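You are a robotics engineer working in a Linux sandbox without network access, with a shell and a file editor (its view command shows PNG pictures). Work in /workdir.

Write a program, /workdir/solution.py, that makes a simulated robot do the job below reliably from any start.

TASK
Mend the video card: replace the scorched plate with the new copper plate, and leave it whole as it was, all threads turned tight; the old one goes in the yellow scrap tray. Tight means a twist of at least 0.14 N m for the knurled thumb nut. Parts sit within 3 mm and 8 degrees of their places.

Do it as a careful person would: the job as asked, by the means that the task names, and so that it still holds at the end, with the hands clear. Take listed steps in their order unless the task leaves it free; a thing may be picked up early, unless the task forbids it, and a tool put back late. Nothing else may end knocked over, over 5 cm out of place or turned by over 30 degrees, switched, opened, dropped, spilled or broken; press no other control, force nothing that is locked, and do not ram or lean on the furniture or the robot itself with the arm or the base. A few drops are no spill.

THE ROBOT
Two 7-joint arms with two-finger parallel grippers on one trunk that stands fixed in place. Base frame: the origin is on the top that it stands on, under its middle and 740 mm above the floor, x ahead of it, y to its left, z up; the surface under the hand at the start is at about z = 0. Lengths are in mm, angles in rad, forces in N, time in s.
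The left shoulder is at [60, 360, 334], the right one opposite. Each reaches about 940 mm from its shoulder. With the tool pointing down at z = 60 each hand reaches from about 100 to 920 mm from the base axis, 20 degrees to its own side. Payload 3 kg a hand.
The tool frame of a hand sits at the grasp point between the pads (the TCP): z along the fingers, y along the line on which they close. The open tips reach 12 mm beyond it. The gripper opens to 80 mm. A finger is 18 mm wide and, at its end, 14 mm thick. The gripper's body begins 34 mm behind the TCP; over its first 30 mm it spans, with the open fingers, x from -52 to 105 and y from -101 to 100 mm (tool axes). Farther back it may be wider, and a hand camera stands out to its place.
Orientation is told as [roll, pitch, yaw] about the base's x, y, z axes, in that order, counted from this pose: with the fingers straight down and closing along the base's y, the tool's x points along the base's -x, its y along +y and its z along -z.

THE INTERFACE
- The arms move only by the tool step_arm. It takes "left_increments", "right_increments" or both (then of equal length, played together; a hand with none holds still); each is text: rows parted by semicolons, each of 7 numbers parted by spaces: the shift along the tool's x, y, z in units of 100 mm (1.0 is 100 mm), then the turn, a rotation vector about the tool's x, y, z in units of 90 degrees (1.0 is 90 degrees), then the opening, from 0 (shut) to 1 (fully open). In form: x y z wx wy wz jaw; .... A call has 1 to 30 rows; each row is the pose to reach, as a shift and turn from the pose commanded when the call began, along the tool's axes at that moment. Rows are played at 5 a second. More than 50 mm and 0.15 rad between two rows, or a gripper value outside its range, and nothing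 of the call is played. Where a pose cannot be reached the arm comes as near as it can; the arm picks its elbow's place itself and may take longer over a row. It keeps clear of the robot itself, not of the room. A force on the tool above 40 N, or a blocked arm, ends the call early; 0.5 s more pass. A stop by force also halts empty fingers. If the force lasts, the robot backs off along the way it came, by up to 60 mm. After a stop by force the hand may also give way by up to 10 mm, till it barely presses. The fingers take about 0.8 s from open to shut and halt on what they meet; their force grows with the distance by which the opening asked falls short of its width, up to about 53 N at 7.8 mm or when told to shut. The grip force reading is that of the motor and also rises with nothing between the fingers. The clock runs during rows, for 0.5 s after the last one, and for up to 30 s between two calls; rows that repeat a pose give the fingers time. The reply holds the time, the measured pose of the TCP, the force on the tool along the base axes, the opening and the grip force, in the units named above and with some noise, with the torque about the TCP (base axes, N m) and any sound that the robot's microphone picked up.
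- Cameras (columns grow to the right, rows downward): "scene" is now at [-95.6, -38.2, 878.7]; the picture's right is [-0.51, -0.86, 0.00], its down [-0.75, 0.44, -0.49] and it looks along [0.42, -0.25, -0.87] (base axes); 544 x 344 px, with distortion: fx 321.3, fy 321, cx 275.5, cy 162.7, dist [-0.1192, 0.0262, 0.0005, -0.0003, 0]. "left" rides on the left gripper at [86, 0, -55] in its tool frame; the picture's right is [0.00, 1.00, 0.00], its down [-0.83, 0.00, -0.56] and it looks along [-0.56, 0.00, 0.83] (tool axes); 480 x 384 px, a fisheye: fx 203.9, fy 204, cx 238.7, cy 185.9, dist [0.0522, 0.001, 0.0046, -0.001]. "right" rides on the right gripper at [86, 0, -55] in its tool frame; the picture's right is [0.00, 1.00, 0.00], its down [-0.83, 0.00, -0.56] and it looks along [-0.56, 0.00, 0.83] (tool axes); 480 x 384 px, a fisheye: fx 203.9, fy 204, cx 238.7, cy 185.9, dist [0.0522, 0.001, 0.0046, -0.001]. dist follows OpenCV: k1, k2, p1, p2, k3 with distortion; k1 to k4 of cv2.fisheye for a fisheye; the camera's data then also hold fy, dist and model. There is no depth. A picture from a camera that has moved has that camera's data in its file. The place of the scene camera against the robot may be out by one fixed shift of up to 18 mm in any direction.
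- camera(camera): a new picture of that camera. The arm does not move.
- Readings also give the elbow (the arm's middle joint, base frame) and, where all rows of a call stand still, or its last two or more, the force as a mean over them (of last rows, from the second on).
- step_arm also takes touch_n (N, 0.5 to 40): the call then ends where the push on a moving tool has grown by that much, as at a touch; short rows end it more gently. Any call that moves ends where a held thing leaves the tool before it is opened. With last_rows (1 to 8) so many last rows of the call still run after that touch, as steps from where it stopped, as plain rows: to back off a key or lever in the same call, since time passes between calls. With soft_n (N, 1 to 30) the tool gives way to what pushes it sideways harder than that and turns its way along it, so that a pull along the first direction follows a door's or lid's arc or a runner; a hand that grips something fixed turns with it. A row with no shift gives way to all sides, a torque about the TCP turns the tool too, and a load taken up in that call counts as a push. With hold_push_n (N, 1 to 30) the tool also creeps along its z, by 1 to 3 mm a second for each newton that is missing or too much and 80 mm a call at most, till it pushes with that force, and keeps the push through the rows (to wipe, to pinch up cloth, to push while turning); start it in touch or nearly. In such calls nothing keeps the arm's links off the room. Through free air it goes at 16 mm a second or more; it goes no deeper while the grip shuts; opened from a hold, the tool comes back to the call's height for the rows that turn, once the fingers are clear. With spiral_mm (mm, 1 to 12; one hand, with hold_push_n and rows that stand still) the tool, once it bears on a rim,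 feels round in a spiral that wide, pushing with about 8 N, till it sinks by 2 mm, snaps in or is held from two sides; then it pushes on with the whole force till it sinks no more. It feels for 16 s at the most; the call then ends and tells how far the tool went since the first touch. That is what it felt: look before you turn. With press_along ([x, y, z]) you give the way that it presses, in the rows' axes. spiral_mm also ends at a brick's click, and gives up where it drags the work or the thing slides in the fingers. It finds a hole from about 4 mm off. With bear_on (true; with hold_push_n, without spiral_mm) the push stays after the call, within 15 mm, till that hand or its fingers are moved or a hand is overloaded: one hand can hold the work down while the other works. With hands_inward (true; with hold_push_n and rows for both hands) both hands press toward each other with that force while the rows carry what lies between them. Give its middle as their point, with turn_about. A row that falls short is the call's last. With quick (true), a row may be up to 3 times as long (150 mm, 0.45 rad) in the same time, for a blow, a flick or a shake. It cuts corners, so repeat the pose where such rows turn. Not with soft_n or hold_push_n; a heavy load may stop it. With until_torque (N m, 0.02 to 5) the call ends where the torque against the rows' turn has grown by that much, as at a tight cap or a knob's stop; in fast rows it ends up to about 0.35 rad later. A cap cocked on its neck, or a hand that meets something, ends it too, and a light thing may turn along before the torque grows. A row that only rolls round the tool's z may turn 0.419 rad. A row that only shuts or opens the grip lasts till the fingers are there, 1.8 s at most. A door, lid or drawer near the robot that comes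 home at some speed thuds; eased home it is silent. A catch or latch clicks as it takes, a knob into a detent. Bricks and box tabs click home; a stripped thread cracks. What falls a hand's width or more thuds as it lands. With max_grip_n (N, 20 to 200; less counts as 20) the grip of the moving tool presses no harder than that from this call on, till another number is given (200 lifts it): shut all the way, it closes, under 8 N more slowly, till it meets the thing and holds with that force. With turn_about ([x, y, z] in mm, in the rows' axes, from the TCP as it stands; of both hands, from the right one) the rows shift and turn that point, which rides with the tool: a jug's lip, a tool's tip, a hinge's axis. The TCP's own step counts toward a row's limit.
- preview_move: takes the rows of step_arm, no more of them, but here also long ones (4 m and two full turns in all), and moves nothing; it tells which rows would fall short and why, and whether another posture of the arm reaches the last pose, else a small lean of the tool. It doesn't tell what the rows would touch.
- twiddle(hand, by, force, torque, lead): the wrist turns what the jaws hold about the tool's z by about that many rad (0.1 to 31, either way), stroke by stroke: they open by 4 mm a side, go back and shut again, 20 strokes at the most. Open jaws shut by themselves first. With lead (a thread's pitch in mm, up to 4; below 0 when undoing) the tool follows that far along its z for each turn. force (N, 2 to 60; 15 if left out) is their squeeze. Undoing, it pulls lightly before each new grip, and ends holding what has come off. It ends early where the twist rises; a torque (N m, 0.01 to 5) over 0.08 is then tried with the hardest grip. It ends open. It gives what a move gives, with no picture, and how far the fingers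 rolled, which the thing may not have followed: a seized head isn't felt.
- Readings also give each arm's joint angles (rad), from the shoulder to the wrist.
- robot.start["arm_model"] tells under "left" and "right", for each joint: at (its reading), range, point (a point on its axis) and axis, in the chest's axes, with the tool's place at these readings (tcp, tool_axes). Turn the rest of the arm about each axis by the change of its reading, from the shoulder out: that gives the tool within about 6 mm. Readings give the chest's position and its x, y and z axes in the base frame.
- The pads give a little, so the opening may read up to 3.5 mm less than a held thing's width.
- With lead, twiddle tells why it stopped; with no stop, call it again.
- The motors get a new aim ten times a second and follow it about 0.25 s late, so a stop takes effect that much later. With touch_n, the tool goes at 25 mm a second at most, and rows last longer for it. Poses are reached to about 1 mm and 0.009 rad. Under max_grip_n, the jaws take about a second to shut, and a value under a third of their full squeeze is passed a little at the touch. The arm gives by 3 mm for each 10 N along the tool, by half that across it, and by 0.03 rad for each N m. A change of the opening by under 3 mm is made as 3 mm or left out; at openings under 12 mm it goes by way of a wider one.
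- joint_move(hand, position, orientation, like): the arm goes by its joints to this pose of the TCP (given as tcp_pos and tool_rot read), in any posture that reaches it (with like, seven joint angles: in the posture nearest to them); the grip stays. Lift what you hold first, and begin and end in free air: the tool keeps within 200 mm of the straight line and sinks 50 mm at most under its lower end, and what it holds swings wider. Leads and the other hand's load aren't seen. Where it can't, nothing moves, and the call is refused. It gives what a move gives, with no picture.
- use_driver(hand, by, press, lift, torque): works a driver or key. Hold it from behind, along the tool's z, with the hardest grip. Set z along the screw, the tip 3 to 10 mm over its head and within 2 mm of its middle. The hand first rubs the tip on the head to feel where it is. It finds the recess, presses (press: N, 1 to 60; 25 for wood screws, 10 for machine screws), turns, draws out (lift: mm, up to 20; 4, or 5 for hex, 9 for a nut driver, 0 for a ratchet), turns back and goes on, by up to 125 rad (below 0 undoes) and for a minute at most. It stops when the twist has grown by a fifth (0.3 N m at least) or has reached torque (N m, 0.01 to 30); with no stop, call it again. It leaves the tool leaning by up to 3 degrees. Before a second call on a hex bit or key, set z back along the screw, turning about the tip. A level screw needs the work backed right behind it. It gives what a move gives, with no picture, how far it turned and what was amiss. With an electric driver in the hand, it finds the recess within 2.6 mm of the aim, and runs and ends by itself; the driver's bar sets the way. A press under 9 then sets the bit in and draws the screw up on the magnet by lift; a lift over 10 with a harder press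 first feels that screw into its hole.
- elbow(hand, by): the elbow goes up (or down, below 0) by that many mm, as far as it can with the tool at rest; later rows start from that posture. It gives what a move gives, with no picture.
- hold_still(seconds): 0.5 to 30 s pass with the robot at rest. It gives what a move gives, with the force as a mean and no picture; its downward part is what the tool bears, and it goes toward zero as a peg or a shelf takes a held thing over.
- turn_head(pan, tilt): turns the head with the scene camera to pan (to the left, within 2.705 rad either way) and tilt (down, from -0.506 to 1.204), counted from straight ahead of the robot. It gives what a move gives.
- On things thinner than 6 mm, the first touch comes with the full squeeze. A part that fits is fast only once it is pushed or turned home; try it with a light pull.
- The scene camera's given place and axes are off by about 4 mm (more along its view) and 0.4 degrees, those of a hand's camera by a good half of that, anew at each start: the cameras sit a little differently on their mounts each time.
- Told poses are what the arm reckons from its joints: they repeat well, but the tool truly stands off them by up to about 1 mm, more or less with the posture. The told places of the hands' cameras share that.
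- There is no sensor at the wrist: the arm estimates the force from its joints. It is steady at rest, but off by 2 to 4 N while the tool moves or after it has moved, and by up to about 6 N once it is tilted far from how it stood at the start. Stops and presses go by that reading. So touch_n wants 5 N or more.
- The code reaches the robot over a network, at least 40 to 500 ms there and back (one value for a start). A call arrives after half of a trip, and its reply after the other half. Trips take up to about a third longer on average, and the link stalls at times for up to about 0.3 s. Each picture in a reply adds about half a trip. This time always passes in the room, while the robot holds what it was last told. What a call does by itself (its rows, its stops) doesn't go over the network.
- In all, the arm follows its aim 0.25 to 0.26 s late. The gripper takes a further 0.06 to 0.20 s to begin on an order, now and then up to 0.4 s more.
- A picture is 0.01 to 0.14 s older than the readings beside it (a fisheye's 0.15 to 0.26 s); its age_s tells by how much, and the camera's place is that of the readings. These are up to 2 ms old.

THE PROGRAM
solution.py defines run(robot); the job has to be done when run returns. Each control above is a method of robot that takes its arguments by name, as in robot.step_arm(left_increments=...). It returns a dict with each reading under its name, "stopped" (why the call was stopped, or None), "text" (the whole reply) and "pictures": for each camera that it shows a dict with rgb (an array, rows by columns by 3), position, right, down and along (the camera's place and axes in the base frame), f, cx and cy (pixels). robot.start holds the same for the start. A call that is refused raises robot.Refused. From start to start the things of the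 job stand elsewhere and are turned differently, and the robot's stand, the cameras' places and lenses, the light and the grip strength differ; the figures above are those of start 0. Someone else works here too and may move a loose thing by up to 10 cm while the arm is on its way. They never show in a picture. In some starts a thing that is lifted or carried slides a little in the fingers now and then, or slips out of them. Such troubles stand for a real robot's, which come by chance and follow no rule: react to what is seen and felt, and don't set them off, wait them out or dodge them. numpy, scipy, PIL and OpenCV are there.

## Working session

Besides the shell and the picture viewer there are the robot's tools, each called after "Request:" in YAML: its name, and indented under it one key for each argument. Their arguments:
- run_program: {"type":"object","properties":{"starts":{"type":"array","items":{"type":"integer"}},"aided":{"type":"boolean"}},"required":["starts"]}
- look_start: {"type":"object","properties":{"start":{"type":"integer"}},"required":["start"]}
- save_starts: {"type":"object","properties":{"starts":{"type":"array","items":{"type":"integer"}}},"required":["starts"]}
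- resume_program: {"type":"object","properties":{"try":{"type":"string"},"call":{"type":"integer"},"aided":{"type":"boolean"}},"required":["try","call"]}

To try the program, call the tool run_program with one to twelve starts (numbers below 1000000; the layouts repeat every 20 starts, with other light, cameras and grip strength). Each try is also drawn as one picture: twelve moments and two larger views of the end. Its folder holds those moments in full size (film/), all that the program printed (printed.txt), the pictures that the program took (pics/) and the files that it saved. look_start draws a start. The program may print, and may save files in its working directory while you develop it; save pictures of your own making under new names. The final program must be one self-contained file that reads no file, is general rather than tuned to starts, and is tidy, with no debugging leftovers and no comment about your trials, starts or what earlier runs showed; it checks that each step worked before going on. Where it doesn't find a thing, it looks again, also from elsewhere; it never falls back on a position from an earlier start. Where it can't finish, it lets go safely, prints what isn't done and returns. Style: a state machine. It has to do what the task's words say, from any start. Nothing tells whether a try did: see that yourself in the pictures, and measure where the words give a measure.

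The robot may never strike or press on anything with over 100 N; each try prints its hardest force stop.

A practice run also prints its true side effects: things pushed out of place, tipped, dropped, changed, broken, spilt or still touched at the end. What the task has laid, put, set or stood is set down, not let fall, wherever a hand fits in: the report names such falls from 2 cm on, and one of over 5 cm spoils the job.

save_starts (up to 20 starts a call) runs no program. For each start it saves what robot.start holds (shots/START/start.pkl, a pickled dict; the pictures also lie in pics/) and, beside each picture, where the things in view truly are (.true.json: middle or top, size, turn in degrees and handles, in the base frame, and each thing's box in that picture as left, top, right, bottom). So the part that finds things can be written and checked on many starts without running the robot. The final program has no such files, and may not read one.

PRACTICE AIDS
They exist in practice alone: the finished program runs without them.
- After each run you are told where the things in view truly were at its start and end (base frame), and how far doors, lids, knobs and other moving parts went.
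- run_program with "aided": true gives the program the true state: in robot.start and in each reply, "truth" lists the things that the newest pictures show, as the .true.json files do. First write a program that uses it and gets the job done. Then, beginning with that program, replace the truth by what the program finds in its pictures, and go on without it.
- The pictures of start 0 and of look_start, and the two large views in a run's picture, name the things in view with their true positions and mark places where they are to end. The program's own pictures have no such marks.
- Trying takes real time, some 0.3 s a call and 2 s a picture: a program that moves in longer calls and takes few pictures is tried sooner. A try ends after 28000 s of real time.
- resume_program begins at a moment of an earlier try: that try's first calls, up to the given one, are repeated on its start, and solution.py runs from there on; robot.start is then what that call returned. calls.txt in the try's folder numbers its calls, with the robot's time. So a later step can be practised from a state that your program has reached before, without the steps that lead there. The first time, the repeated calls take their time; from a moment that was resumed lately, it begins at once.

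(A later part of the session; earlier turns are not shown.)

```bash
cd /workdir && cat src/30_planner*
```

```text
# ----------------------------------------------------------------------------- keeping clear

COLUMNS = np.array([(66.0, -354.0), (66.0, 354.0)])
COLUMN_KEEP_OUT = 98.5
MAST_BAR = Box(level(-16, 0, 104), (178, 54, 18))
BASE_FEET = [Box(level(-30, y, 80), (130, 150, 80)) for y in (-360, 360)]
NEAR_BALLS, FAR_BALLS, MOVING_BALLS, HAND_BALLS = BALL_LINK <= 2, BALL_LINK >= 4, BALL_LINK >= 2, BALL_LINK == 7
SELF_PAIRS = (BALL_LINK[NEAR_BALLS, None] < 2) | (BALL_LINK[FAR_BALLS] > 4)
SELF_GAPS = BALL_RADIUS[NEAR_BALLS, None] + BALL_RADIUS[FAR_BALLS] + np.choose(BALL_LINK[FAR_BALLS] - 4, (24, 11, 0, 19))
UNSEEN_HEIGHT = 285.0
WORK_RADIUS = 550.0
TRAVEL_HEIGHT = 115.0
TRAVEL_TILT = 0.68
AMPLE_SLACK = 16.0
ROUTE_MARGINS = (15, 10, 4)
WRIST_ROOM = 206.0
COLUMN_ROOM = 235.0
JOINT_WEIGHTS = np.array([1, 1, 1, 1, 0.7, 0.7, 0.25])


def cheapest_first(options):
    return sorted(options, key=lambda option: option[0])


def distances(a, b):
    square = (a * a).sum(-1)[..., :, None] + (b * b).sum(-1)[..., None, :] - 2 * a @ np.swapaxes(b, -1, -2)
    return np.sqrt(np.maximum(square, 0))


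def mast_distance(points):
    x, y, z = np.moveaxis(points, -1, 0)
    radius = np.hypot(x, y)
    foot = np.hypot(np.maximum(radius - 50, 0), np.maximum(z - 48, 0))
    neck = np.hypot(np.maximum(radius - 40, 0), np.maximum(z - 120, 0))
    pole = np.hypot(x + 0.22 * np.maximum(z - 100, 0), y) - 28
    return np.minimum(np.minimum(foot, neck), np.minimum(pole, MAST_BAR.distance(points)))


def leaned(tool, towards, angle):
    """A tool's pose turned about its grasp point so that its back moves towards a level direction."""
    axis = np.cross((0, 0, 1), towards)
    return pose(tool[:3, 3], max(angle, 0.0) * axis / max(norm(axis), 1e-9)) @ level(*-tool[:3, 3]) @ tool


def raised(hand, tool, rise):
    """A tool's pose lifted, and righted if it lies very flat.

    It first keeps to the plane of its pads. Near the arm's own column it moves out once it is clear,
    and leans to give the wrist room.
    """
    tool = shifted(tool, *-tool[:2, 1] * tool[2, 1] / (1.01 - tool[2, 1] ** 2) * np.clip(rise, 0, 35))
    away = (tool[:3, 3] - shoulder(hand)) * (1, 1, 0)
    top = shifted(tool, *away[:2] / norm(away) * np.clip(min(rise - 35, COLUMN_ROOM - norm(away)), 0, None), rise)
    top = leaned(top, top[:3, 2], (tilt_of(top) - TRAVEL_TILT) * np.clip(rise / 35, 0, 1))
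    out = (carry(top, (0, 0, -TOOL_LENGTH)) - shoulder(hand)) * (1, 1, 0)
    return leaned(top, out, min(min(rise, top[2, 3] - 70) / 100, (WRIST_ROOM - norm(out)) / TOOL_LENGTH))


def way_up(hand, tool):
    """Poses from a tool's up to the height of travel."""
    rise = max(TRAVEL_HEIGHT - tool[2, 3], 35)
    return [raised(hand, tool, rise * share) for share in (0, 0.3, 0.62, 1)]


def unsteadiness(hand, postures, tools):
    """The cost of coming near a singular posture low over the table: there the force readings run wild."""
    low = [tool[2, 3] < TRAVEL_HEIGHT - 20 for tool in tools]
    if not any(low):
        return 0.0
    jacobians = jacobian_of(*link_frames(follow(hand, postures, tools)[:, low]))
    return 500 * np.maximum(0.055 - np.linalg.svd(jacobians, compute_uv=False)[..., -1].min(-1), 0)


@dataclasses.dataclass
class Load:
    """What a hand carries: its points in the tool's frame, the tool's pose while it is level, and how far it may lean."""

    points: np.ndarray
    upright: np.ndarray
    lean: float


NO_LOAD = Load(np.zeros((0, 3)), FINGERS_DOWN, 0.75)


class Room:
    """What the arms keep clear of: the robot itself, the table and the things seen on it.

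    Away from the place of work, and everywhere until that has been seen, they stay high.
    """

    def __init__(self):
        self.work = None
        self.tall = []
        self.low = {}
        self.joints = {}
        self.load = NO_LOAD
        self.trail = {hand: np.zeros((0, 7)) for hand in SIDE}

    @contextlib.contextmanager
    def carrying(self, kind, grip):
        self.load = Load(carry(inv(grip), kind.body), pose(turn=turn_of(grip)), kind.lean)
        try:
            yield
        finally:
            self.load = NO_LOAD

    def tall_slack(self, balls, radius):
        """By how many mm balls are clear of the robot's fixed parts and the tall things, beyond the margins."""
        parts = [mast_distance(balls) - 7]
        parts += [np.maximum(norm(balls[..., :2] - column, axis=-1) - COLUMN_KEEP_OUT, balls[..., 2] - 190)
                  for column in COLUMNS]
        parts += [foot.distance(balls) - 20 for foot in BASE_FEET]
        parts += [solid.distance(balls) - 8 for solid in self.tall]
        return (np.minimum.reduce(parts) - radius).min(-1)

    def fixed_slack(self, balls, radius):
        """The same for all that doesn't move."""
        underside = balls[..., 2] - radius
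        seen = -1000.0 if self.work is None else WORK_RADIUS - norm(balls[..., :2] - self.work, axis=-1) - radius
        parts = [np.maximum(underside - UNSEEN_HEIGHT, seen), 4 * (underside - 12)]
        parts += [5 * (solid.distance(balls) - radius) for solid in self.low.values()]
        return np.minimum(np.minimum.reduce(parts).min(-1), self.tall_slack(balls, radius))

    def pieces(self, but=None):
        return [piece for name, solid in self.low.items() if name != but for piece in solid.pieces]

    def finger_room(self, hand, tool, opening, but):
        """By how many mm the open fingers miss the table and all things but one as they come down to a pose."""
        finger = FINGER + (0, opening / 2, 0)
        points = carry_each([raised(hand, tool, rise) for rise in (1, 10, 20)], np.vstack([finger, finger * (1, -1, 1)]))
        return min(points[..., 2].min(), *(piece.distance(points).min() for piece in self.pieces(but)))

    def hand_slack(self, tools):
        return self.fixed_slack(carry_each(tools, BALL_CENTRE[HAND_BALLS]), BALL_RADIUS[HAND_BALLS])

    def slack(self, hand, joints, travelling=False):
        """By how many mm postures are clear of everything, beyond the margins."""
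        joints = np.asarray(joints, float)
        load = self.load
        balls, held = arm_shape(hand, np.nan_to_num(joints), np.vstack([load.upright[2, :3], (0, 0, 0), load.points]))
        moving, radius = balls[..., MOVING_BALLS, :], BALL_RADIUS[MOVING_BALLS]
        own = distances(balls[..., NEAR_BALLS, :], balls[..., FAR_BALLS, :]) - SELF_GAPS
        partner = arm_shape(other(hand), self.joints[other(hand)])[0]
        ends = np.sort(200 * np.minimum(joints - JOINT_LOW, JOINT_HIGH - joints) - 8, -1)
        parts = [
            ends[..., 0] if travelling else np.maximum(ends[..., 0], np.minimum(ends[..., 1] - 10, 9)),
            100 * (joints[..., 3] - 0.5),
            own[..., SELF_PAIRS].min(-1),
            ((distances(moving, partner) - BALL_RADIUS).min(-1) - radius - 25).min(-1),
            self.fixed_slack(moving, radius),
        ]
        if travelling:
            up, tcp = held[..., 0, 2] - held[..., 1, 2], held[..., 1, :]
            parts += [self.fixed_slack(held[..., 1:, :], np.r_[20.0, np.zeros(len(load.points))])]
            parts += [3 * (tcp[..., 2] - TRAVEL_HEIGHT + 12), 200 * (load.lean - np.arccos(np.clip(up, -1, 1)))]
            parts += [solid.distance(tcp) - 55 for solid in self.tall]
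        return np.where(np.isnan(joints).any(-1), -1000.0, np.minimum.reduce(parts))

    def slack_along(self, hand, postures, tools):
        return self.slack(hand, follow(hand, postures, tools)).min(-1)

    def starts_for(self, hand, tools, most=24):
        """Postures at the first of close tool poses that can follow the rest, with their least slack."""
        postures = postures_at(hand, tools[0])
        postures = postures[np.abs(postures[:, 2]) < 2.3]
        slack = self.slack(hand, postures, travelling=True)
        postures, slack = postures[slack > 0], slack[slack > 0]
        keep = np.unique(np.linspace(0, len(postures) - 1, min(most, len(postures))).astype(int))
        postures, slack = postures[keep], slack[keep]
        if len(postures) and len(tools) > 1:
            slack = np.minimum(slack, self.slack_along(hand, postures, tools[1:]))
        return postures[slack > 0], slack[slack > 0]

    def plans(self, hand, options, wanted, from_here=False):
        """The best of the (cost, path, detail) options, which come cheapest first, as (posture, path, detail)."""
        joints, found, merits, effort = self.joints[hand], [], [], 0
        least = -4.0 if from_here else 0.0
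        for cost, path, detail in options:
            better = sum(merit > AMPLE_SLACK - cost - 3 for merit in merits)
            if better >= wanted or effort > (25 if better else 60 if found else 120):
                break
            tools = densify(path, 30, 0.3)
            if self.hand_slack(tools or path).min() <= least:
                continue
            effort += 1
            if from_here:
                postures, slack = joints[None], self.slack_along(hand, [joints], tools)
            else:
                postures, slack = self.starts_for(hand, path[:1] + tools)
            if len(slack) and slack.max() > least:
                merit = np.minimum(slack, AMPLE_SLACK) + 0.02 * np.minimum(slack, 60) - cost
                merit -= unsteadiness(hand, postures, tools)
                merits.append(merit.max())
                effort_to_get_there = 1.5 * np.abs(postures - joints) @ JOINT_WEIGHTS
                found += [(loss, (posture, path, detail)) for loss, posture in zip(effort_to_get_there - merit, postures)]
        return [plan for _, plan in cheapest_first(found)]

    def can_stand(self, hand, tool):
        return self.hand_slack([tool])[0] > 0 and (self.slack(hand, postures_at(hand, tool, 0.08)) > 0).any()

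    def can_reach(self, hand, path):
        """Whether the arm can follow a path that begins at the height of travel."""
        return self.hand_slack(path).min() > 0 and len(self.starts_for(hand, path[:1] + densify(path, 30, 0.3))[0]) > 0

    def free_ones(self, hand, postures, margin):
        return postures[self.slack(hand, postures, travelling=True) > margin + 1]

    def free_between(self, hand, a, b, margin):
        span = np.abs(b - a).max()
        share = np.linspace(0, 1, 3 + int(span / 0.04))
        slack = self.slack(hand, a + share[:, None] * (b - a), travelling=True)
        near_ends = np.minimum(min(slack[0] - 2, 0) + 40 * span * share,
                               min(slack[-1] - 2, 0) + 40 * span * (1 - share))
        return (slack >= np.minimum(near_ends, margin)).all()

    def waypoints(self, hand, start, goal, seed):
        """Free postures round two ends and between them, the more and the farther out the higher the seed."""
        chance = np.random.default_rng(seed)
        ends = [tool_pose(hand, start), tool_pose(hand, goal)]
        ways = [(0, 0, 1)] + [(math.cos(yaw), math.sin(yaw), 0.3) for yaw in np.arange(8) * math.pi / 4 + seed]
        groups = [(3, follow(hand, [end], [shifted(tool, *30 * i * np.array(way)) for i in range(1, 9)])[0, 1::2])
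                  for end, tool in zip((start, goal), ends) for way in ways]
        for end in (start, goal):
            groups += [(12, end + chance.normal(0, spread, (150, 7))) for spread in (0.1, 0.25)]
        between, load = [], self.load
        for share in chance.random(80 + 80 * seed):
            position = ends[0][:3, 3] + share * (ends[1] - ends[0])[:3, 3] + chance.normal(0, 140 + 40 * seed, 3)
            position[2] = max(position[2] if load is NO_LOAD or seed else 0, TRAVEL_HEIGHT + 50 * chance.random())
            lean = chance.normal(0, (load.lean / 3, load.lean / 3, 0))
            between.append(postures_at(hand, pose(position, lean) @ level(0, 0, 0, 7 * chance.random()) @ load.upright, 0.1))
        between = chance.permutation(np.concatenate(between))[:1200 + 1200 * seed]
        if tilt_of(load.upright) < load.lean / 4:
            between[:, 6] = start[6] + chance.uniform(-0.2, 1.2, len(between)) * (goal - start)[6]
            between[:, 6] += chance.normal(0, 0.4 + 0.3 * seed, len(between))
        groups.append((220 + 120 * seed, between))
        return np.concatenate([self.free_ones(hand, group, ROUTE_MARGINS[seed])[:count] for count, group in groups])

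    def remember(self, hand, postures):
        """Adds the postures of a route to the arm's trail, so that a narrow way is found again."""
        for posture in postures:
            if not (np.abs(self.trail[hand][-3:] - posture).max(-1) < 0.03).any():
                self.trail[hand] = np.vstack([self.trail[hand][-200:], posture])

    def route(self, hand, start, goal, seed=0):
        """Postures that lead from one to another by straight joint moves, or None."""
        margin = ROUTE_MARGINS[seed]
        if seed == 0 and self.free_between(hand, start, goal, margin):
            self.remember(hand, (start, goal))
            return [goal]
        trail = self.free_ones(hand, self.trail[hand], margin - 6)
        nodes = np.vstack([start, goal, trail, self.waypoints(hand, start, goal, seed)])
        length = norm((nodes[:, None] - nodes) * JOINT_WEIGHTS, axis=-1)
        cost = length + 0.3 * length ** 2 + 0.3
        steps = 2 + np.arange(len(trail) - 1)
        cost[steps, steps + 1] = cost[steps + 1, steps] = cost[steps, steps + 1] / (1 + 4 * seed)
        cost[0, 1] = 0
        free = set()
        for _ in range(600):
            before = dijkstra(cost, indices=0, return_predecessors=True)[1]
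            if before[1] < 0:
                return None
            chain = [1]
            while chain[0] != 0:
                chain.insert(0, before[chain[0]])
            edges = [edge for edge in zip(chain, chain[1:]) if edge not in free]
            for i, j in edges:
                if self.free_between(hand, nodes[i], nodes[j], margin):
                    free.add((i, j))
                else:
                    cost[i, j] = cost[j, i] = 0
            if free.issuperset(edges):
                self.remember(hand, nodes[chain])
                return list(nodes[chain[1:]])
        return None

    def height_under(self, points, margin):
        """The top of the highest low thing near each point."""
        tops = [np.where(solid.ground_distance(points) < margin, solid.top, 0.0) for solid in self.low.values()]
        return np.maximum.reduce(tops + [np.zeros(points.shape[:-1])])

    def skim(self, path, underside):
        """A path's poses, each set as low as lets points of the tool's frame pass over the things on the table."""
        tools = path[:1] + densify(path, 20, 0.2)
        points = carry_each(tools, underside)
        lifts = (np.maximum(self.height_under(points, 30) + 11, 38) - points[..., 2]).max(-1)
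        heights = np.array([tool[2, 3] for tool in tools]) + lifts
        steps = np.arange(len(tools))
        heights = (heights - 15 * np.abs(steps[:, None] - steps)).max(-1)
        return [at_height(tool, z) for tool, z in zip(tools, heights)]
```

```bash
cd /workdir && cat src/40_arm*
```

```text
# ----------------------------------------------------------------------------- moving an arm

REST = np.array([-1.2, -0.15, 0.0, 1.9, 0.0, 1.8, -0.8])
ROLL_STEP = 0.4
TURN_STEP = 0.14
HOP = 0.4
SOFT_GRIP = 20
FULL_GRIP = 200


class Trouble(Exception):
    """A step did not work out; the job looks again and tries anew."""


class NoWay(Trouble):
    """The arm can't get to where it is needed."""


class Bumped(Trouble):
    """The arm has met something on a way that seemed free."""


def rows_text(start, rows):
    """(pose, opening) rows as the robot takes them, with turns that count on past a half turn."""
    lines, before = [], np.zeros(3)
    for tool, jaw in rows:
        step = inv(start) @ tool
        turn = turn_of(step)
        axis = turn / max(norm(turn), 1e-9)
        before = min((turn, turn - 2 * math.pi * axis), key=lambda choice: norm(choice - before))
        lines.append(' '.join('%.5f' % value for value in (*step[:3, 3] / 100, *before / (math.pi / 2), jaw)))
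    return '; '.join(lines)


def rolled(tool, angle, rise=0.0):
    """Close poses that turn the tool clockwise about the upright through its grasp point while it rises."""
    axis, step = (np.array([0.0, 0.0, 1.0]), ROLL_STEP) if tilt_of(tool) < 0.05 else (-tool[2, :3], TURN_STEP)
    count = math.ceil(abs(angle) / step)
    return [shifted(tool @ pose(turn=axis * angle * i / count), z=rise * i / count) for i in range(1, count + 1)]


class Arm:
    """One arm: its readings, the pose it was last told, its camera and its moves."""

    def __init__(self, robot, hand, room):
        self.robot, self.hand, self.room = robot, hand, room
        self.take(robot.start)
        self.aim = self.tool.copy()
        self.jaw = min(1.0, self.width / 80)
        self.lens_shift, self.calibrated = np.zeros(6), False
        self.whites = [white_of(robot.start['pictures'][hand])]

    def take(self, reply):
        def reading(name):
            return np.array(reply[f'{self.hand}_{name}'], float)

        self.stopped = reply['stopped']
        self.tool = pose(reading('tcp_pos'), Rotation.from_euler('xyz', reading('tool_rot')).as_rotvec()) @ FINGERS_DOWN
        self.force = reading('mean force' if f'{self.hand}_mean force' in reply else 'force')
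        self.twist = reading('moment')[2]
        self.width = float(reading('grip_width'))
        self.joints = self.room.joints[self.hand] = reading('joint angles')

    def look(self):
        picture = self.robot.camera(camera=self.hand)['pictures'][self.hand]
        if self.tool[2, 3] > UNSEEN_HEIGHT:
            self.whites.append(white_of(picture))
        return View(picture, self.lens_shift, self.tool, self.width, np.median(self.whites, 0))

    def play(self, rows, **options):
        """Plays (pose, opening) rows; tells whether the arm got to the last one."""
        for first in range(0, len(rows), 30):
            part = rows[first:first + 30]
            self.take(self.robot.step_arm(**{self.hand + '_increments': rows_text(self.aim, part)}, **options))
            self.aim, self.jaw = part[-1]
            distance, angle = gap(self.aim, self.tool)
            if self.stopped or distance > 6 or angle > 0.06:
                self.aim = self.tool.copy()
                return False
        return True

    def move(self, *path, speed=120.0, jaw=None, rest=0, **options):
        jaw = self.jaw if jaw is None else jaw
        tools = densify([self.aim, *path], speed / 5, TURN_STEP)
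        return self.play([(tool, jaw) for tool in tools + tools[-1:] * rest], **options)

    def set_jaw(self, width, **options):
        return self.play([(self.aim, min(1.0, width / 80))] * 3, **options)

    def shut(self):
        """Shuts the fingers, softly at first: if one of them meets a fixed thing early, the arm has time to give."""
        return self.set_jaw(0, max_grip_n=SOFT_GRIP) and self.set_jaw(0, max_grip_n=FULL_GRIP)

    def settle(self, target, lever=10.0, close=0.35):
        """Corrects the aim till the tool stands at a pose that it is near, coming down on it each time."""
        for _ in range(5):
            miss = inv(self.tool) @ target
            ends = np.array([(-lever, 0, 0), (lever, 0, 0)])
            if norm((carry(miss, ends) - ends) * (1, 1, 0.6), axis=-1).max() < close:
                return
            aim = self.aim @ blend(np.eye(4), miss, 0.65)
            if not self.move(shifted(aim, z=4), aim, speed=40, rest=1):
                raise Trouble('the hand did not get to its place')

    def lower(self, depth, force=5.0, speed=15.0):
        """Goes straight down till it touches; tells whether it did."""
        self.move(shifted(self.aim, z=-depth), speed=speed, touch_n=force)
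        return bool(self.stopped)

    def feel_round(self, radius, force=5.0):
        """Bears down and feels round in a spiral for the opening that the held thing fits."""
        down = self.aim[2, :3] * -1
        self.play([(self.aim, self.jaw)] * 3, hold_push_n=force, spiral_mm=radius, press_along=down.tolist())
        self.aim = self.tool.copy()

    def hover(self, tool, rise, **options):
        """Goes up or down to a height over a pose."""
        now = self.aim[2, 3] - tool[2, 3]
        rises = np.linspace(now, rise, 2 + int(abs(rise - now) / 22))[1:]
        return self.move(*(raised(self.hand, tool, height) for height in rises), **options)

    def rise(self, height=TRAVEL_HEIGHT, **options):
        if self.aim[2, 3] < height - 1:
            self.hover(self.aim, height - self.aim[2, 3], **options)

    def can_follow(self, path):
        rows = densify([self.aim, *path], 400, 1.5)
        if len(rows) > 30:
            rows = rows[:3] + rows[3:-3:math.ceil((len(rows) - 6) / 24)] + rows[-3:]
        text = rows_text(self.aim, [(tool, self.jaw) for tool in rows])
        return 'would fall short' not in self.robot.preview_move(**{self.hand + '_increments': text})['text']

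    def hop(self, joints):
        tool = tool_pose(self.hand, joints)
        angles = Rotation.from_matrix((tool @ FINGERS_DOWN)[:3, :3]).as_euler('xyz')
        try:
            self.take(self.robot.joint_move(hand=self.hand, position=tool[:3, 3].tolist(),
                                            orientation=angles.tolist(), like=joints.tolist()))
        except self.robot.Refused:
            return False
        arrived = not self.stopped and gap(tool, self.tool)[0] < 6
        self.aim = tool if arrived else self.tool.copy()
        if self.stopped:
            raise Bumped('the arm met something on its way')
        return arrived and norm(np.subtract(*link_frames([joints, self.joints])[0]), axis=-1).max() < 35

    def travel(self, goal, seeds=(0, 1, 2)):
        """Goes to a posture through free air, in hops short enough to keep to the route; tells whether it got there."""
        for seed in seeds:
            route = self.room.route(self.hand, self.joints, goal, seed)
            if route is None:
                continue
            hops = []
            for a, b in zip([self.joints] + route, route):
                count = max(1, math.ceil(np.abs((b - a) * JOINT_WEIGHTS).max() / HOP))
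                hops += [a + (b - a) * i / count for i in range(1, count + 1)]
            if all(self.hop(joints) for joints in hops):
                return True
        return False

    def stand_by(self):
        self.rise()
        return self.travel(REST)

    def get_ready(self, options, wanted=6):
        """Travels to the start of the best (cost, path, detail) option that it can follow; gives the detail.

        After one that fails it tries those in other postures first, and narrow routes last.
        """
        self.rise()
        plans, unreached = self.room.plans(self.hand, options, wanted), []
        for _ in range(min(6, len(plans))):
            posture, path, detail = plans.pop(0)
            if not self.travel(posture, seeds=(0, 1)):
                unreached.append((posture, path, detail))
            elif self.can_follow(path):
                return detail
            plans.sort(key=lambda plan: np.abs((plan[0] - posture) * JOINT_WEIGHTS).max() < 0.5)
        for posture, path, detail in unreached:
            if self.travel(posture, seeds=(2,)) and self.can_follow(path):
                return detail
        raise NoWay('the arm found no way')

    def way_on(self, options):
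        """The detail of the best option that the arm can follow as it stands."""
        for _, path, detail in self.room.plans(self.hand, options, 3, from_here=True)[:8]:
            if self.can_follow(path):
                return detail
        raise NoWay('the arm found no way on')
```

```bash
cd /workdir && cat src/55_things*
```

```text
# ----------------------------------------------------------------------------- the things of the job

STUD_SPACING = 86.0
BOARD_TOP = 12.0
STUD_TOP = 65.5
SHROUD_TOP = 52.0
FAN_TOP = 48.0
SEAT_TOP = 20.0
NUT_TOP = 76.0
NUT_LOOSE_TOP = 81.0
NUT_AXIS_DEPTH = 9.75
HOLDER_TOP = 19.0
TRAY_FLOOR = 4.0
LEAFLET_WIDTH = 420.0
LEAFLET_LEAN = 0.47
CLEAR_FIT = 0.85
LEANS = tuple(pose(turn=turn) for turn in ((0, 0, 0), (0.3, 0, 0), (-0.3, 0, 0), (0, 0.2, 0), (0, -0.2, 0)))
# (x, y, top, length, width) of the card's base, lugs, board, edge connector, pocket and clamps.
CARD_PIECES = ((0, 0, 5, 226, 92), (0, 0, 9, 268, 24), (0, 0, 12, 202, 70), (-23, -38, 12, 88, 8), (0, 0, 17, 46, 46),
               (70, 38, 16, 18, 15), (70, -38, 16, 18, 15), (-70, 38, 16, 18, 15))


def shroud_walls():
    rim = rectangle(160, 58, 4)
    sides, ends = rim[rim[:, 2] == 0], rim[(rim[:, 2] != 0) & (np.abs(rim[:, 1]) > 11)]
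    fans = [wall(circle(x, 22.6, 32, -1), 0, np.nan) for x in (-33, 33)]
    return np.vstack([wall(sides, 0, -10.5), wall(ends, 0, np.nan), *fans])


def sink_walls():
    """Its two eyes and their necks, the fins next to the fans, its sides, and the fans' hubs and screws."""
    ring, neck, block = circle(86, 8, 24), rectangle(158, 13.6, 2), rectangle(125.8, 58, 4)
    fin = block[block[:, 2] > 0] * (1, 1, -1, 1)
    screws = [circle(33 + x, 1.9, 4) + (0, y, 0, 0) for x in (-21.6, 21.6) for y in (-21.6, 21.6)]
    eye = np.vstack([ring[ring[:, 0] > 82], circle(86, 3.1, 12, -1), neck[(neck[:, 0] > 73) & (neck[:, 2] == 0)]])
    end = np.vstack([wall(eye, -25, -25), wall(fin, -12, -12), wall(np.vstack([circle(33, 8.1, 12), *screws]), 0, 0)])
    return np.vstack([end, end * (-1, 1, -1, 1, 1, 1), wall(block[block[:, 2] == 0][::3], -8, -28)])


def lying_nut_outline(eye):
    """The rims, the hole and the flanks of a nut with its axis along x, as far as it doesn't hide them itself."""
    eye = eye + (0, 0, NUT_AXIS_DEPTH)
    towards, distance = math.atan2(eye[2], eye[1]), math.hypot(eye[1], eye[2])
    rows = []
    for x, radius, count in ((9, 9.9, 24), (-9, 9.9, 24), (-15, 6.6, 16), (9, 2.6, 8), (-15, 2.6, 8)):
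        edge_on = abs(eye[0] - x) < 0.3 * distance
        rows += [(x, radius, angle, np.sign(x)) for angle in np.arange(count) * 2 * math.pi / count
                 if not edge_on or radius * math.cos(angle) > 3]
    for radius, xs in ((9.9, range(-8, 9, 2)), (6.6, (-14, -12.5, -11))):
        rows += [(x, radius, side * math.acos(min(1.0, radius / distance)), 0) for x in xs for side in (-1, 1)]
    x, radius, angle, end = np.array(rows).T
    cos, sin = np.cos(angle + towards), np.sin(angle + towards)
    points = np.stack([x, radius * cos, radius * sin], -1)
    rays = points + np.linspace(1, 28, 14)[:, None, None] * (eye - points) / norm(eye - points, axis=-1, keepdims=True)
    girth = 9.6 * (np.abs(rays[..., 0]) < 8.8) + 6.3 * (np.abs(rays[..., 0] + 11.8) < 3)
    seen = (norm(rays[..., 1:], axis=-1) >= girth).all(0)
    normals, tangents = np.stack([end, cos, sin], -1), np.stack([end == 0, -sin * end, cos * end], -1)
    return points[seen] - (0, 0, NUT_AXIS_DEPTH), normals[seen], tangents[seen]


def unrolled(place):
    """A lying nut's pose turned about its axis, so that its top is up."""
    axis = place @ level(0, 0, -NUT_AXIS_DEPTH)
    return level(*axis[:3, 3], yaw_of(axis)) @ pose(turn=(0, -math.asin(axis[2, 0]), 0)) @ level(0, 0, NUT_AXIS_DEPTH)


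def grip_pose(yaw, depth, along, pitch):
    """The tool in a part's frame, with its camera's side raised by pitch and its tips so deep under the top."""
    tip = 12 * math.cos(pitch) + 9 * abs(math.sin(pitch))
    return level(0, 0, 0, yaw) @ level(along, 0, tip - depth) @ FINGERS_DOWN @ pose(turn=(0, pitch, 0))


@dataclasses.dataclass(eq=False)
class Kind:
    """A kind of thing, how it looks and how it is gripped. A thing's pose is that of the middle of its top."""

    size: tuple
    period: float  # the turn that leaves it the same, 0 if any does
    face: tuple  # the size of its top
    colour: object
    outline: object  # a function of the eye, or rows of walls
    channels: tuple  # images in which its outline may show
    patches: tuple = ()  # (x, length, width) of what has its colour, if not the whole top
    pieces: tuple = None  # as a box has them
    tries: int = 2  # of fitting the outline, from guesses a little apart
    sure: float = 0.45  # the least share of the outline that must show
    rests: tuple = LEANS  # ways in which it may lie on something uneven, from a pose that fits roughly
    blur: float = 0.0  # what one view can't tell of its place
    lean: float = 0.75  # how far it may lean while it is carried
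    opening: float = 80.0
    holds: tuple = ()  # (cost, depth, shift along it, pitch) of its grips
    spares: tuple = ()  # (frame, width, holds) of grips that will only do to lay it aside

    def __post_init__(self):
        yaws = sorted({*self.same_looks().round(6), round(math.pi, 6)})
        self.grips = [(cost, grip_pose(yaw, *hold)) for cost, *hold in self.holds for yaw in yaws]
        self.spare_grips, self.spare_widths = [], {}
        for (frame, width, holds), yaw in itertools.product(self.spares, yaws):
            for cost, *hold in holds:
                grip = frame @ grip_pose(yaw, *hold)
                self.spare_grips.append((cost, grip))
                self.spare_widths[id(grip)] = width
        if not callable(self.outline):
            self.outline = walls_outline(self.outline, self.face)
        self.patches = self.patches or ((0, *self.face),)
        self.is_long = self.size[0] > 2 * self.size[1]
        self.depth = max((hold[1] for hold in self.holds), default=0.0)
        spans = (np.linspace(-side, side, 2 + side // 20) / 2 for side in self.size[:2])
        self.underside = grid(*spans, -self.size[2]).reshape(-1, 3)
        self.body = np.vstack([self.underside * (1, 1, share) for share in (0, 0.5, 1)])

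    def width_in(self, grip):
        return self.spare_widths.get(id(grip), self.size[1])

    def same_looks(self):
        return np.arange(0, 2 * math.pi - 0.01, self.period or math.pi / 6)

    def fit(self, views, guess, spread=LYING_FLAT, frame=None):
        """The pose near a guess that fits the views, and how sure it is that this thing lies there."""
        spread = tuple(spread[:5]) + (spread[5] if self.period else 1e-5,)
        axes, chance, best = guess if frame is None else frame, np.random.default_rng(0), (guess, 0.0)
        face = np.array([grid(*(np.linspace(-side, side, 8) / 2 for side in size)) + (x, 0, 0) for x, *size in self.patches])
        for attempt, channel in zip(range(self.tries), itertools.cycle(self.channels)):
            nudge = chance.normal(0, np.minimum(spread, (3, 3, 4, 0.03, 0.03, 0.04))) * (attempt >= len(self.channels))
            start = axes @ pose(nudge[:3], nudge[3:]) @ inv(axes) @ guess
            place, quality, _ = fit_outline(views, self, channel, start, spread, 7.0, frame)
            if frame is None:
                quality *= min(1.0, float(mean_of(colour_at(views, self.colour, carry(place, face)), least=8)) / 0.45)
            if quality > best[1] + 0.03:
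                best = place, quality
            if quality > CLEAR_FIT:
                break
        return best

    def fit_held(self, view, guess):
        """The same for a thing between the pads, where it can do little but sink and, if it is long, tip.

        From straight above its sinking doesn't show.
        """
        ray = guess[:3, 3] - view.eye
        spread = (1.2, 1, 0.1 + 10 * (1 - ray[2] ** 2 / (ray @ ray)), 0.005, 0.3 if self.is_long else 0.005, 0.01)
        return self.fit([view], guess, spread, level(*view.tool[:3, 3], yaw_of(view.tool)))

    def guesses(self, views, near, z, reach, count=4):
        """Poses at a height round a point where the thing's colour shows in about its shape."""
        step = max(2.0, self.face[1] / 12)
        offsets = np.arange(-reach - self.face[0], reach + self.face[0], step)
        points = grid(near[0] + offsets, near[1] + offsets, z)
        seen = mean_of(colour_at(views, self.colour, points), 0).astype(np.float32)
        half = math.ceil(0.75 * self.face[0] / step) + 3
        patch = grid(*[np.arange(-half, half + 1) * step] * 2)
        yaws, scores = np.arange(0, max(self.period, 0.1), 0.13), []
        for yaw in yaws:
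            turned = carry(level(0, 0, 0, -yaw), patch)[..., :2]
            beyond = np.min([(np.abs(turned - (x, 0)) - np.array(size) / 2).max(-1) for x, *size in self.patches], 0)
            inside, round_it = beyond < 0, (beyond > step) & (beyond < 4 * step)
            scores.append(cv2.filter2D(seen, -1, (inside / inside.sum() - round_it / round_it.sum()).astype(np.float32)))
        score = np.max(scores, 0) * (norm(points[..., :2] - near[:2], axis=-1) < reach)
        for _ in range(count):
            cell = np.unravel_index(score.argmax(), score.shape)
            if score[cell] < 0.12:
                return
            yaw = yaws[np.argmax([layer[cell] for layer in scores])]
            for turn in np.arange(8) * math.pi / 4 if self.period > math.pi else (0,):
                yield level(*points[cell], yaw + turn)
            score[norm(points - points[cell], axis=-1) < 0.7 * self.face[0]] = 0

    def find(self, views, near, z, reach, spread=LYING_FLAT):
        """The pose of the thing within reach of a point, or None."""
        fits = [self.fit(views, guess, spread) for guess in self.guesses(views, near, z, reach)]
        place, quality = max(fits, key=lambda fit: fit[1], default=(None, 0.0))
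        return place if quality > self.sure else None


NUT_WALLS = np.vstack([wall(circle(0, 9.9, 24), 0, 0), wall(circle(0, 2.6, 8, -1), 0, 0)])
PLATE_WALLS = np.vstack([wall(rectangle(40, 40, 3), 0, 0), wall(rectangle(40, 40, 3), np.nan, -6)])
PLATE_HOLDS = ((0, 4.5, 0, 0.0), (5, 4.5, 0, 0.2), (10, 4.5, 0, 0.4), (14, 4.5, 0, 0.5), (17, 4.5, 0, 0.58),
               (19, 4.5, 0, 0.65), (21, 4.5, 0, 0.72), (18, 3, 8, 0.3), (18, 3, -8, -0.3), (20, 3, 8, 0.45),
               (22, 3, 8, 0.58), (24, 3, 12, 0.52), (25, 3, 12, 0.62), (22, 3, -10, 0.0), (22, 3, 10, 0.0))
SHROUD = Kind((188, 58, 29), math.pi, (160, 58), red, shroud_walls(), (redness,),
              pieces=((0, 0, 0, 160, 58, 29), (0, 0, 0, 188, 16, 29)),
              holds=((0, 11, 0, 0.0), (6, 11, 15, 0.0), (8, 11, 0, 0.15), (9, 11, 25, 0.15), (12, 11, 38, 0.2),
                     (16, 11, 52, 0.25), (18, 11, 52, 0.4), (10, 7, 0, 0.0), (22, 11, 68, 0.2)),
              spares=((np.eye(4), 16, ((28, 11, 91, 0.0), (30, 11, 92.5, 0.2))),))
SINK = Kind((188, 58, 28), math.pi, (118, 52), deep_blue, sink_walls(), (any_colour, whiteness),
            patches=((-33, 11, 11), (33, 11, 11)), tries=24, sure=0.55, lean=0.35,
            pieces=((0, 0, 0, 118, 52, 8), (0, 0, -8, 126, 58, 20), (0, 0, -25, 188, 16, 3)),
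            holds=((0, 24, 0, 0.15), (3, 24, 12, 0.2), (7, 24, 24, 0.25), (13, 24, 36, 0.3), (16, 24, 42, 0.2),
                   (19, 24, 48, 0.2), (24, 24, 53, 0.2), (9, 20, 0, 0.1), (14, 15, 0, 0.0), (24, 15, 22, 0.1)))
NUT = Kind((20, 20, 24), 0, (17, 17), pale, NUT_WALLS, (whiteness, any_colour), tries=12, sure=0.6, blur=2.5,
           opening=38.0, holds=((0, 20, 0, 0.0), (5, 20, 0, -0.12), (9, 20, 0, 0.25), (13, 10, 0, 0.0)))
# A lying nut's pose is that of the top of its knob. A slanting grip lets the hand stand it up on its stud.
LYING_NUT = Kind((30, 20, 19), 2 * math.pi, (18, 12), pale, lying_nut_outline, (any_colour, whiteness),
                 pieces=((-3, 0, 0, 24, 20, 19),), sure=0.55, lean=1.9, opening=38.0,
                 rests=tuple(level(0, 0, 0, yaw) @ pose(turn=(0, pitch, 0))
                             for yaw in (0, math.pi) for pitch in (0, 0.35, -0.35)),
                 holds=((0, 17, 2.5, 0.72), (2, 17, 2.5, 0.62), (6, 17, -1.5, -0.42), (10, 17, 1, 0.3), (14, 17, 0, 0.0),
                        (7, 13, 2.5, 0.72), (12, 13, -1.5, -0.42), (16, 12, 0, 0.0)),
                 spares=[(level(-3 * math.sin(turn), 0, 0, turn), width, ((cost, 16, 0, 0.0), (cost + 6, 12, 0, 0.0)))
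                         for turn, width, cost in zip(np.arange(1, 8) * math.pi / 8, (26, 29, 29, 24, 29, 29, 26),
                                                      (24, 30, 26, 18, 26, 30, 24))])
KNOB_IN_NUT = pose((0, 0, -9), (0, -math.pi / 2, 0)) @ level(0, 0, NUT_AXIS_DEPTH)
NEW_PLATE = Kind((40, 40, 6), math.pi / 2, (40, 40), copper, PLATE_WALLS, (any_colour, warmth), tries=8,
                 opening=51.0, holds=PLATE_HOLDS)
OLD_PLATE = Kind((40, 40, 6), math.pi / 2, (40, 40), brown, wall(rectangle(40, 40, 3), 0, np.nan), (warmth, darkness),
                 blur=2.0, opening=51.0, holds=PLATE_HOLDS)
TRAY = Kind((104, 104, 24), math.pi / 2, (104, 104), yellow, wall(rectangle(104, 104, 8), 0, -24), (yellowness,),
            pieces=((0, 0, -20, 104, 104, 4), (50, 0, 0, 4, 104, 24), (-50, 0, 0, 4, 104, 24),
                    (0, 50, 0, 104, 4, 24), (0, -50, 0, 104, 4, 24)))


class Part:
    """A loose thing: where it is, where it was at first, and how far it has been dealt with."""

    def __init__(self, name, kind, room):
        self.name, self.kind, self.room = name, kind, room
        self.place = self.home = None
        self.fitted = self.tight = False

    def put(self, place):
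        self.place = place
        self.room.low[self.name] = Box(place, self.kind.size, self.kind.pieces)

    def begin_at(self, place):
        self.home = place
        self.put(place)

    def is_at(self, place, within):
        return norm(self.place[:3, 3] - place[:3, 3]) < within

    def is_parked(self):
        return self.place[2, 3] < self.kind.size[2] + 4


def red_patches(view):
    """Where a view shows large red patches on a blue ground, the likeliest first."""
    count, labels = cv2.connectedComponents(cv2.dilate(red(view).astype(np.uint8), np.ones((3, 3))))
    found = []
    for label in range(1, count):
        pixels = np.argwhere(labels == label)[:, ::-1]
        middle = view.on_plane(pixels.mean(0), SHROUD_TOP)
        if len(pixels) > 25 and norm(middle[:2]) < 900:
            ground = mean_of(colour_at([view], blue, middle * (1, 1, 0) + grid(*[np.linspace(-130, 130, 14)] * 2)))
            found.append((len(pixels) * (float(ground) + 0.02), middle))
    return [middle for _, middle in sorted(found, key=lambda item: -item[0])]


def find_leaflet(views, card):
    """The pose of the middle of the leaflet's lower edge, with y pointing behind it, or None.

    Seen from the front it is a pale band of known width with the coloured table before and beside it.
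    """
    step, half = 5.0, LEAFLET_WIDTH / 2
    offsets = np.arange(-600, 600, step)
    x, y = np.moveaxis(grid(np.arange(-56, 57) * step, np.arange(-8, 9) * step)[..., :2], -1, 0)
    band = (np.abs(x) < half) & (y > 0) & (y < 30)
    before = (np.abs(x) < half) & (y < 0) & (y > -30)
    beside = (np.abs(x) > half + 12) & (np.abs(y - 5) < 20)
    ground = grid(offsets, offsets)
    seen = mean_of(colour_at(views, paper, carry(card, ground)), 0).astype(np.float32)
    best, best_score = None, 0.45
    for yaw in np.arange(-0.7, 0.7, 0.02):
        cells = (carry(level(0, 0, 0, yaw), ground)[..., :2] - offsets[0]) / step
        turned = cv2.remap(seen, cells.astype(np.float32), None, cv2.INTER_LINEAR)
        inside, *outside = (cv2.filter2D(turned, -1, (part / part.sum()).astype(np.float32))
                            for part in (band, before, beside & (x < 0), beside & (x > 0)))
        score = inside - outside[0] - 0.25 * (outside[1] + outside[2])
        score *= (np.abs(ground[..., 0]) < 250) & (np.abs(ground[..., 1] - 210) < 160)
        cell = np.unravel_index(score.argmax(), score.shape)
        if score[cell] > best_score:
            best, best_score = card @ level(0, 0, 0, yaw) @ level(*ground[cell]), score[cell]
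    return best


def leaflet_solids(edge):
    face = edge @ pose(turn=(-LEAFLET_LEAN, 0, 0)) @ level(0, 10, 300)
    return [Box(face, (LEAFLET_WIDTH + 30, 20, 300)), Box(edge @ level(0, 170, 268), (LEAFLET_WIDTH + 30, 70, 268))]


def holder_solid(views, plate):
    """The copper plate lies on one of two posts on a pink board."""
    far_half = grid(np.linspace(0, 65, 8), np.linspace(-28, 28, 7), -8)
    ways = [at_height(plate, 13) @ level(0, 0, 0, yaw) @ level(39, 0) for yaw in NEW_PLATE.same_looks()]
    holder = max(ways, key=lambda way: mean_of(colour_at(views, pink, carry(way, far_half))))
    return Box(holder, (150, 70, 13), ((0, 0, -8, 150, 70, 5), (-39, 0, 0, 24, 24, 13), (39, 0, 0, 24, 24, 13)))


def card_solids(card):
    pieces = [(x, y, top - 18, length, width, top) for x, y, top, length, width in CARD_PIECES]
    solids = {'board': Box(card @ level(0, 0, 18), (262, 86, 18), pieces),
              'bracket': Box(card @ level(-101, 0, 28), (4, 76, 28))}
    for end in (-1, 1):
        solids[f'stud {end}'] = Box(card @ level(end * STUD_SPACING, 0, STUD_TOP), (4, 4, STUD_TOP))
    return solids
```

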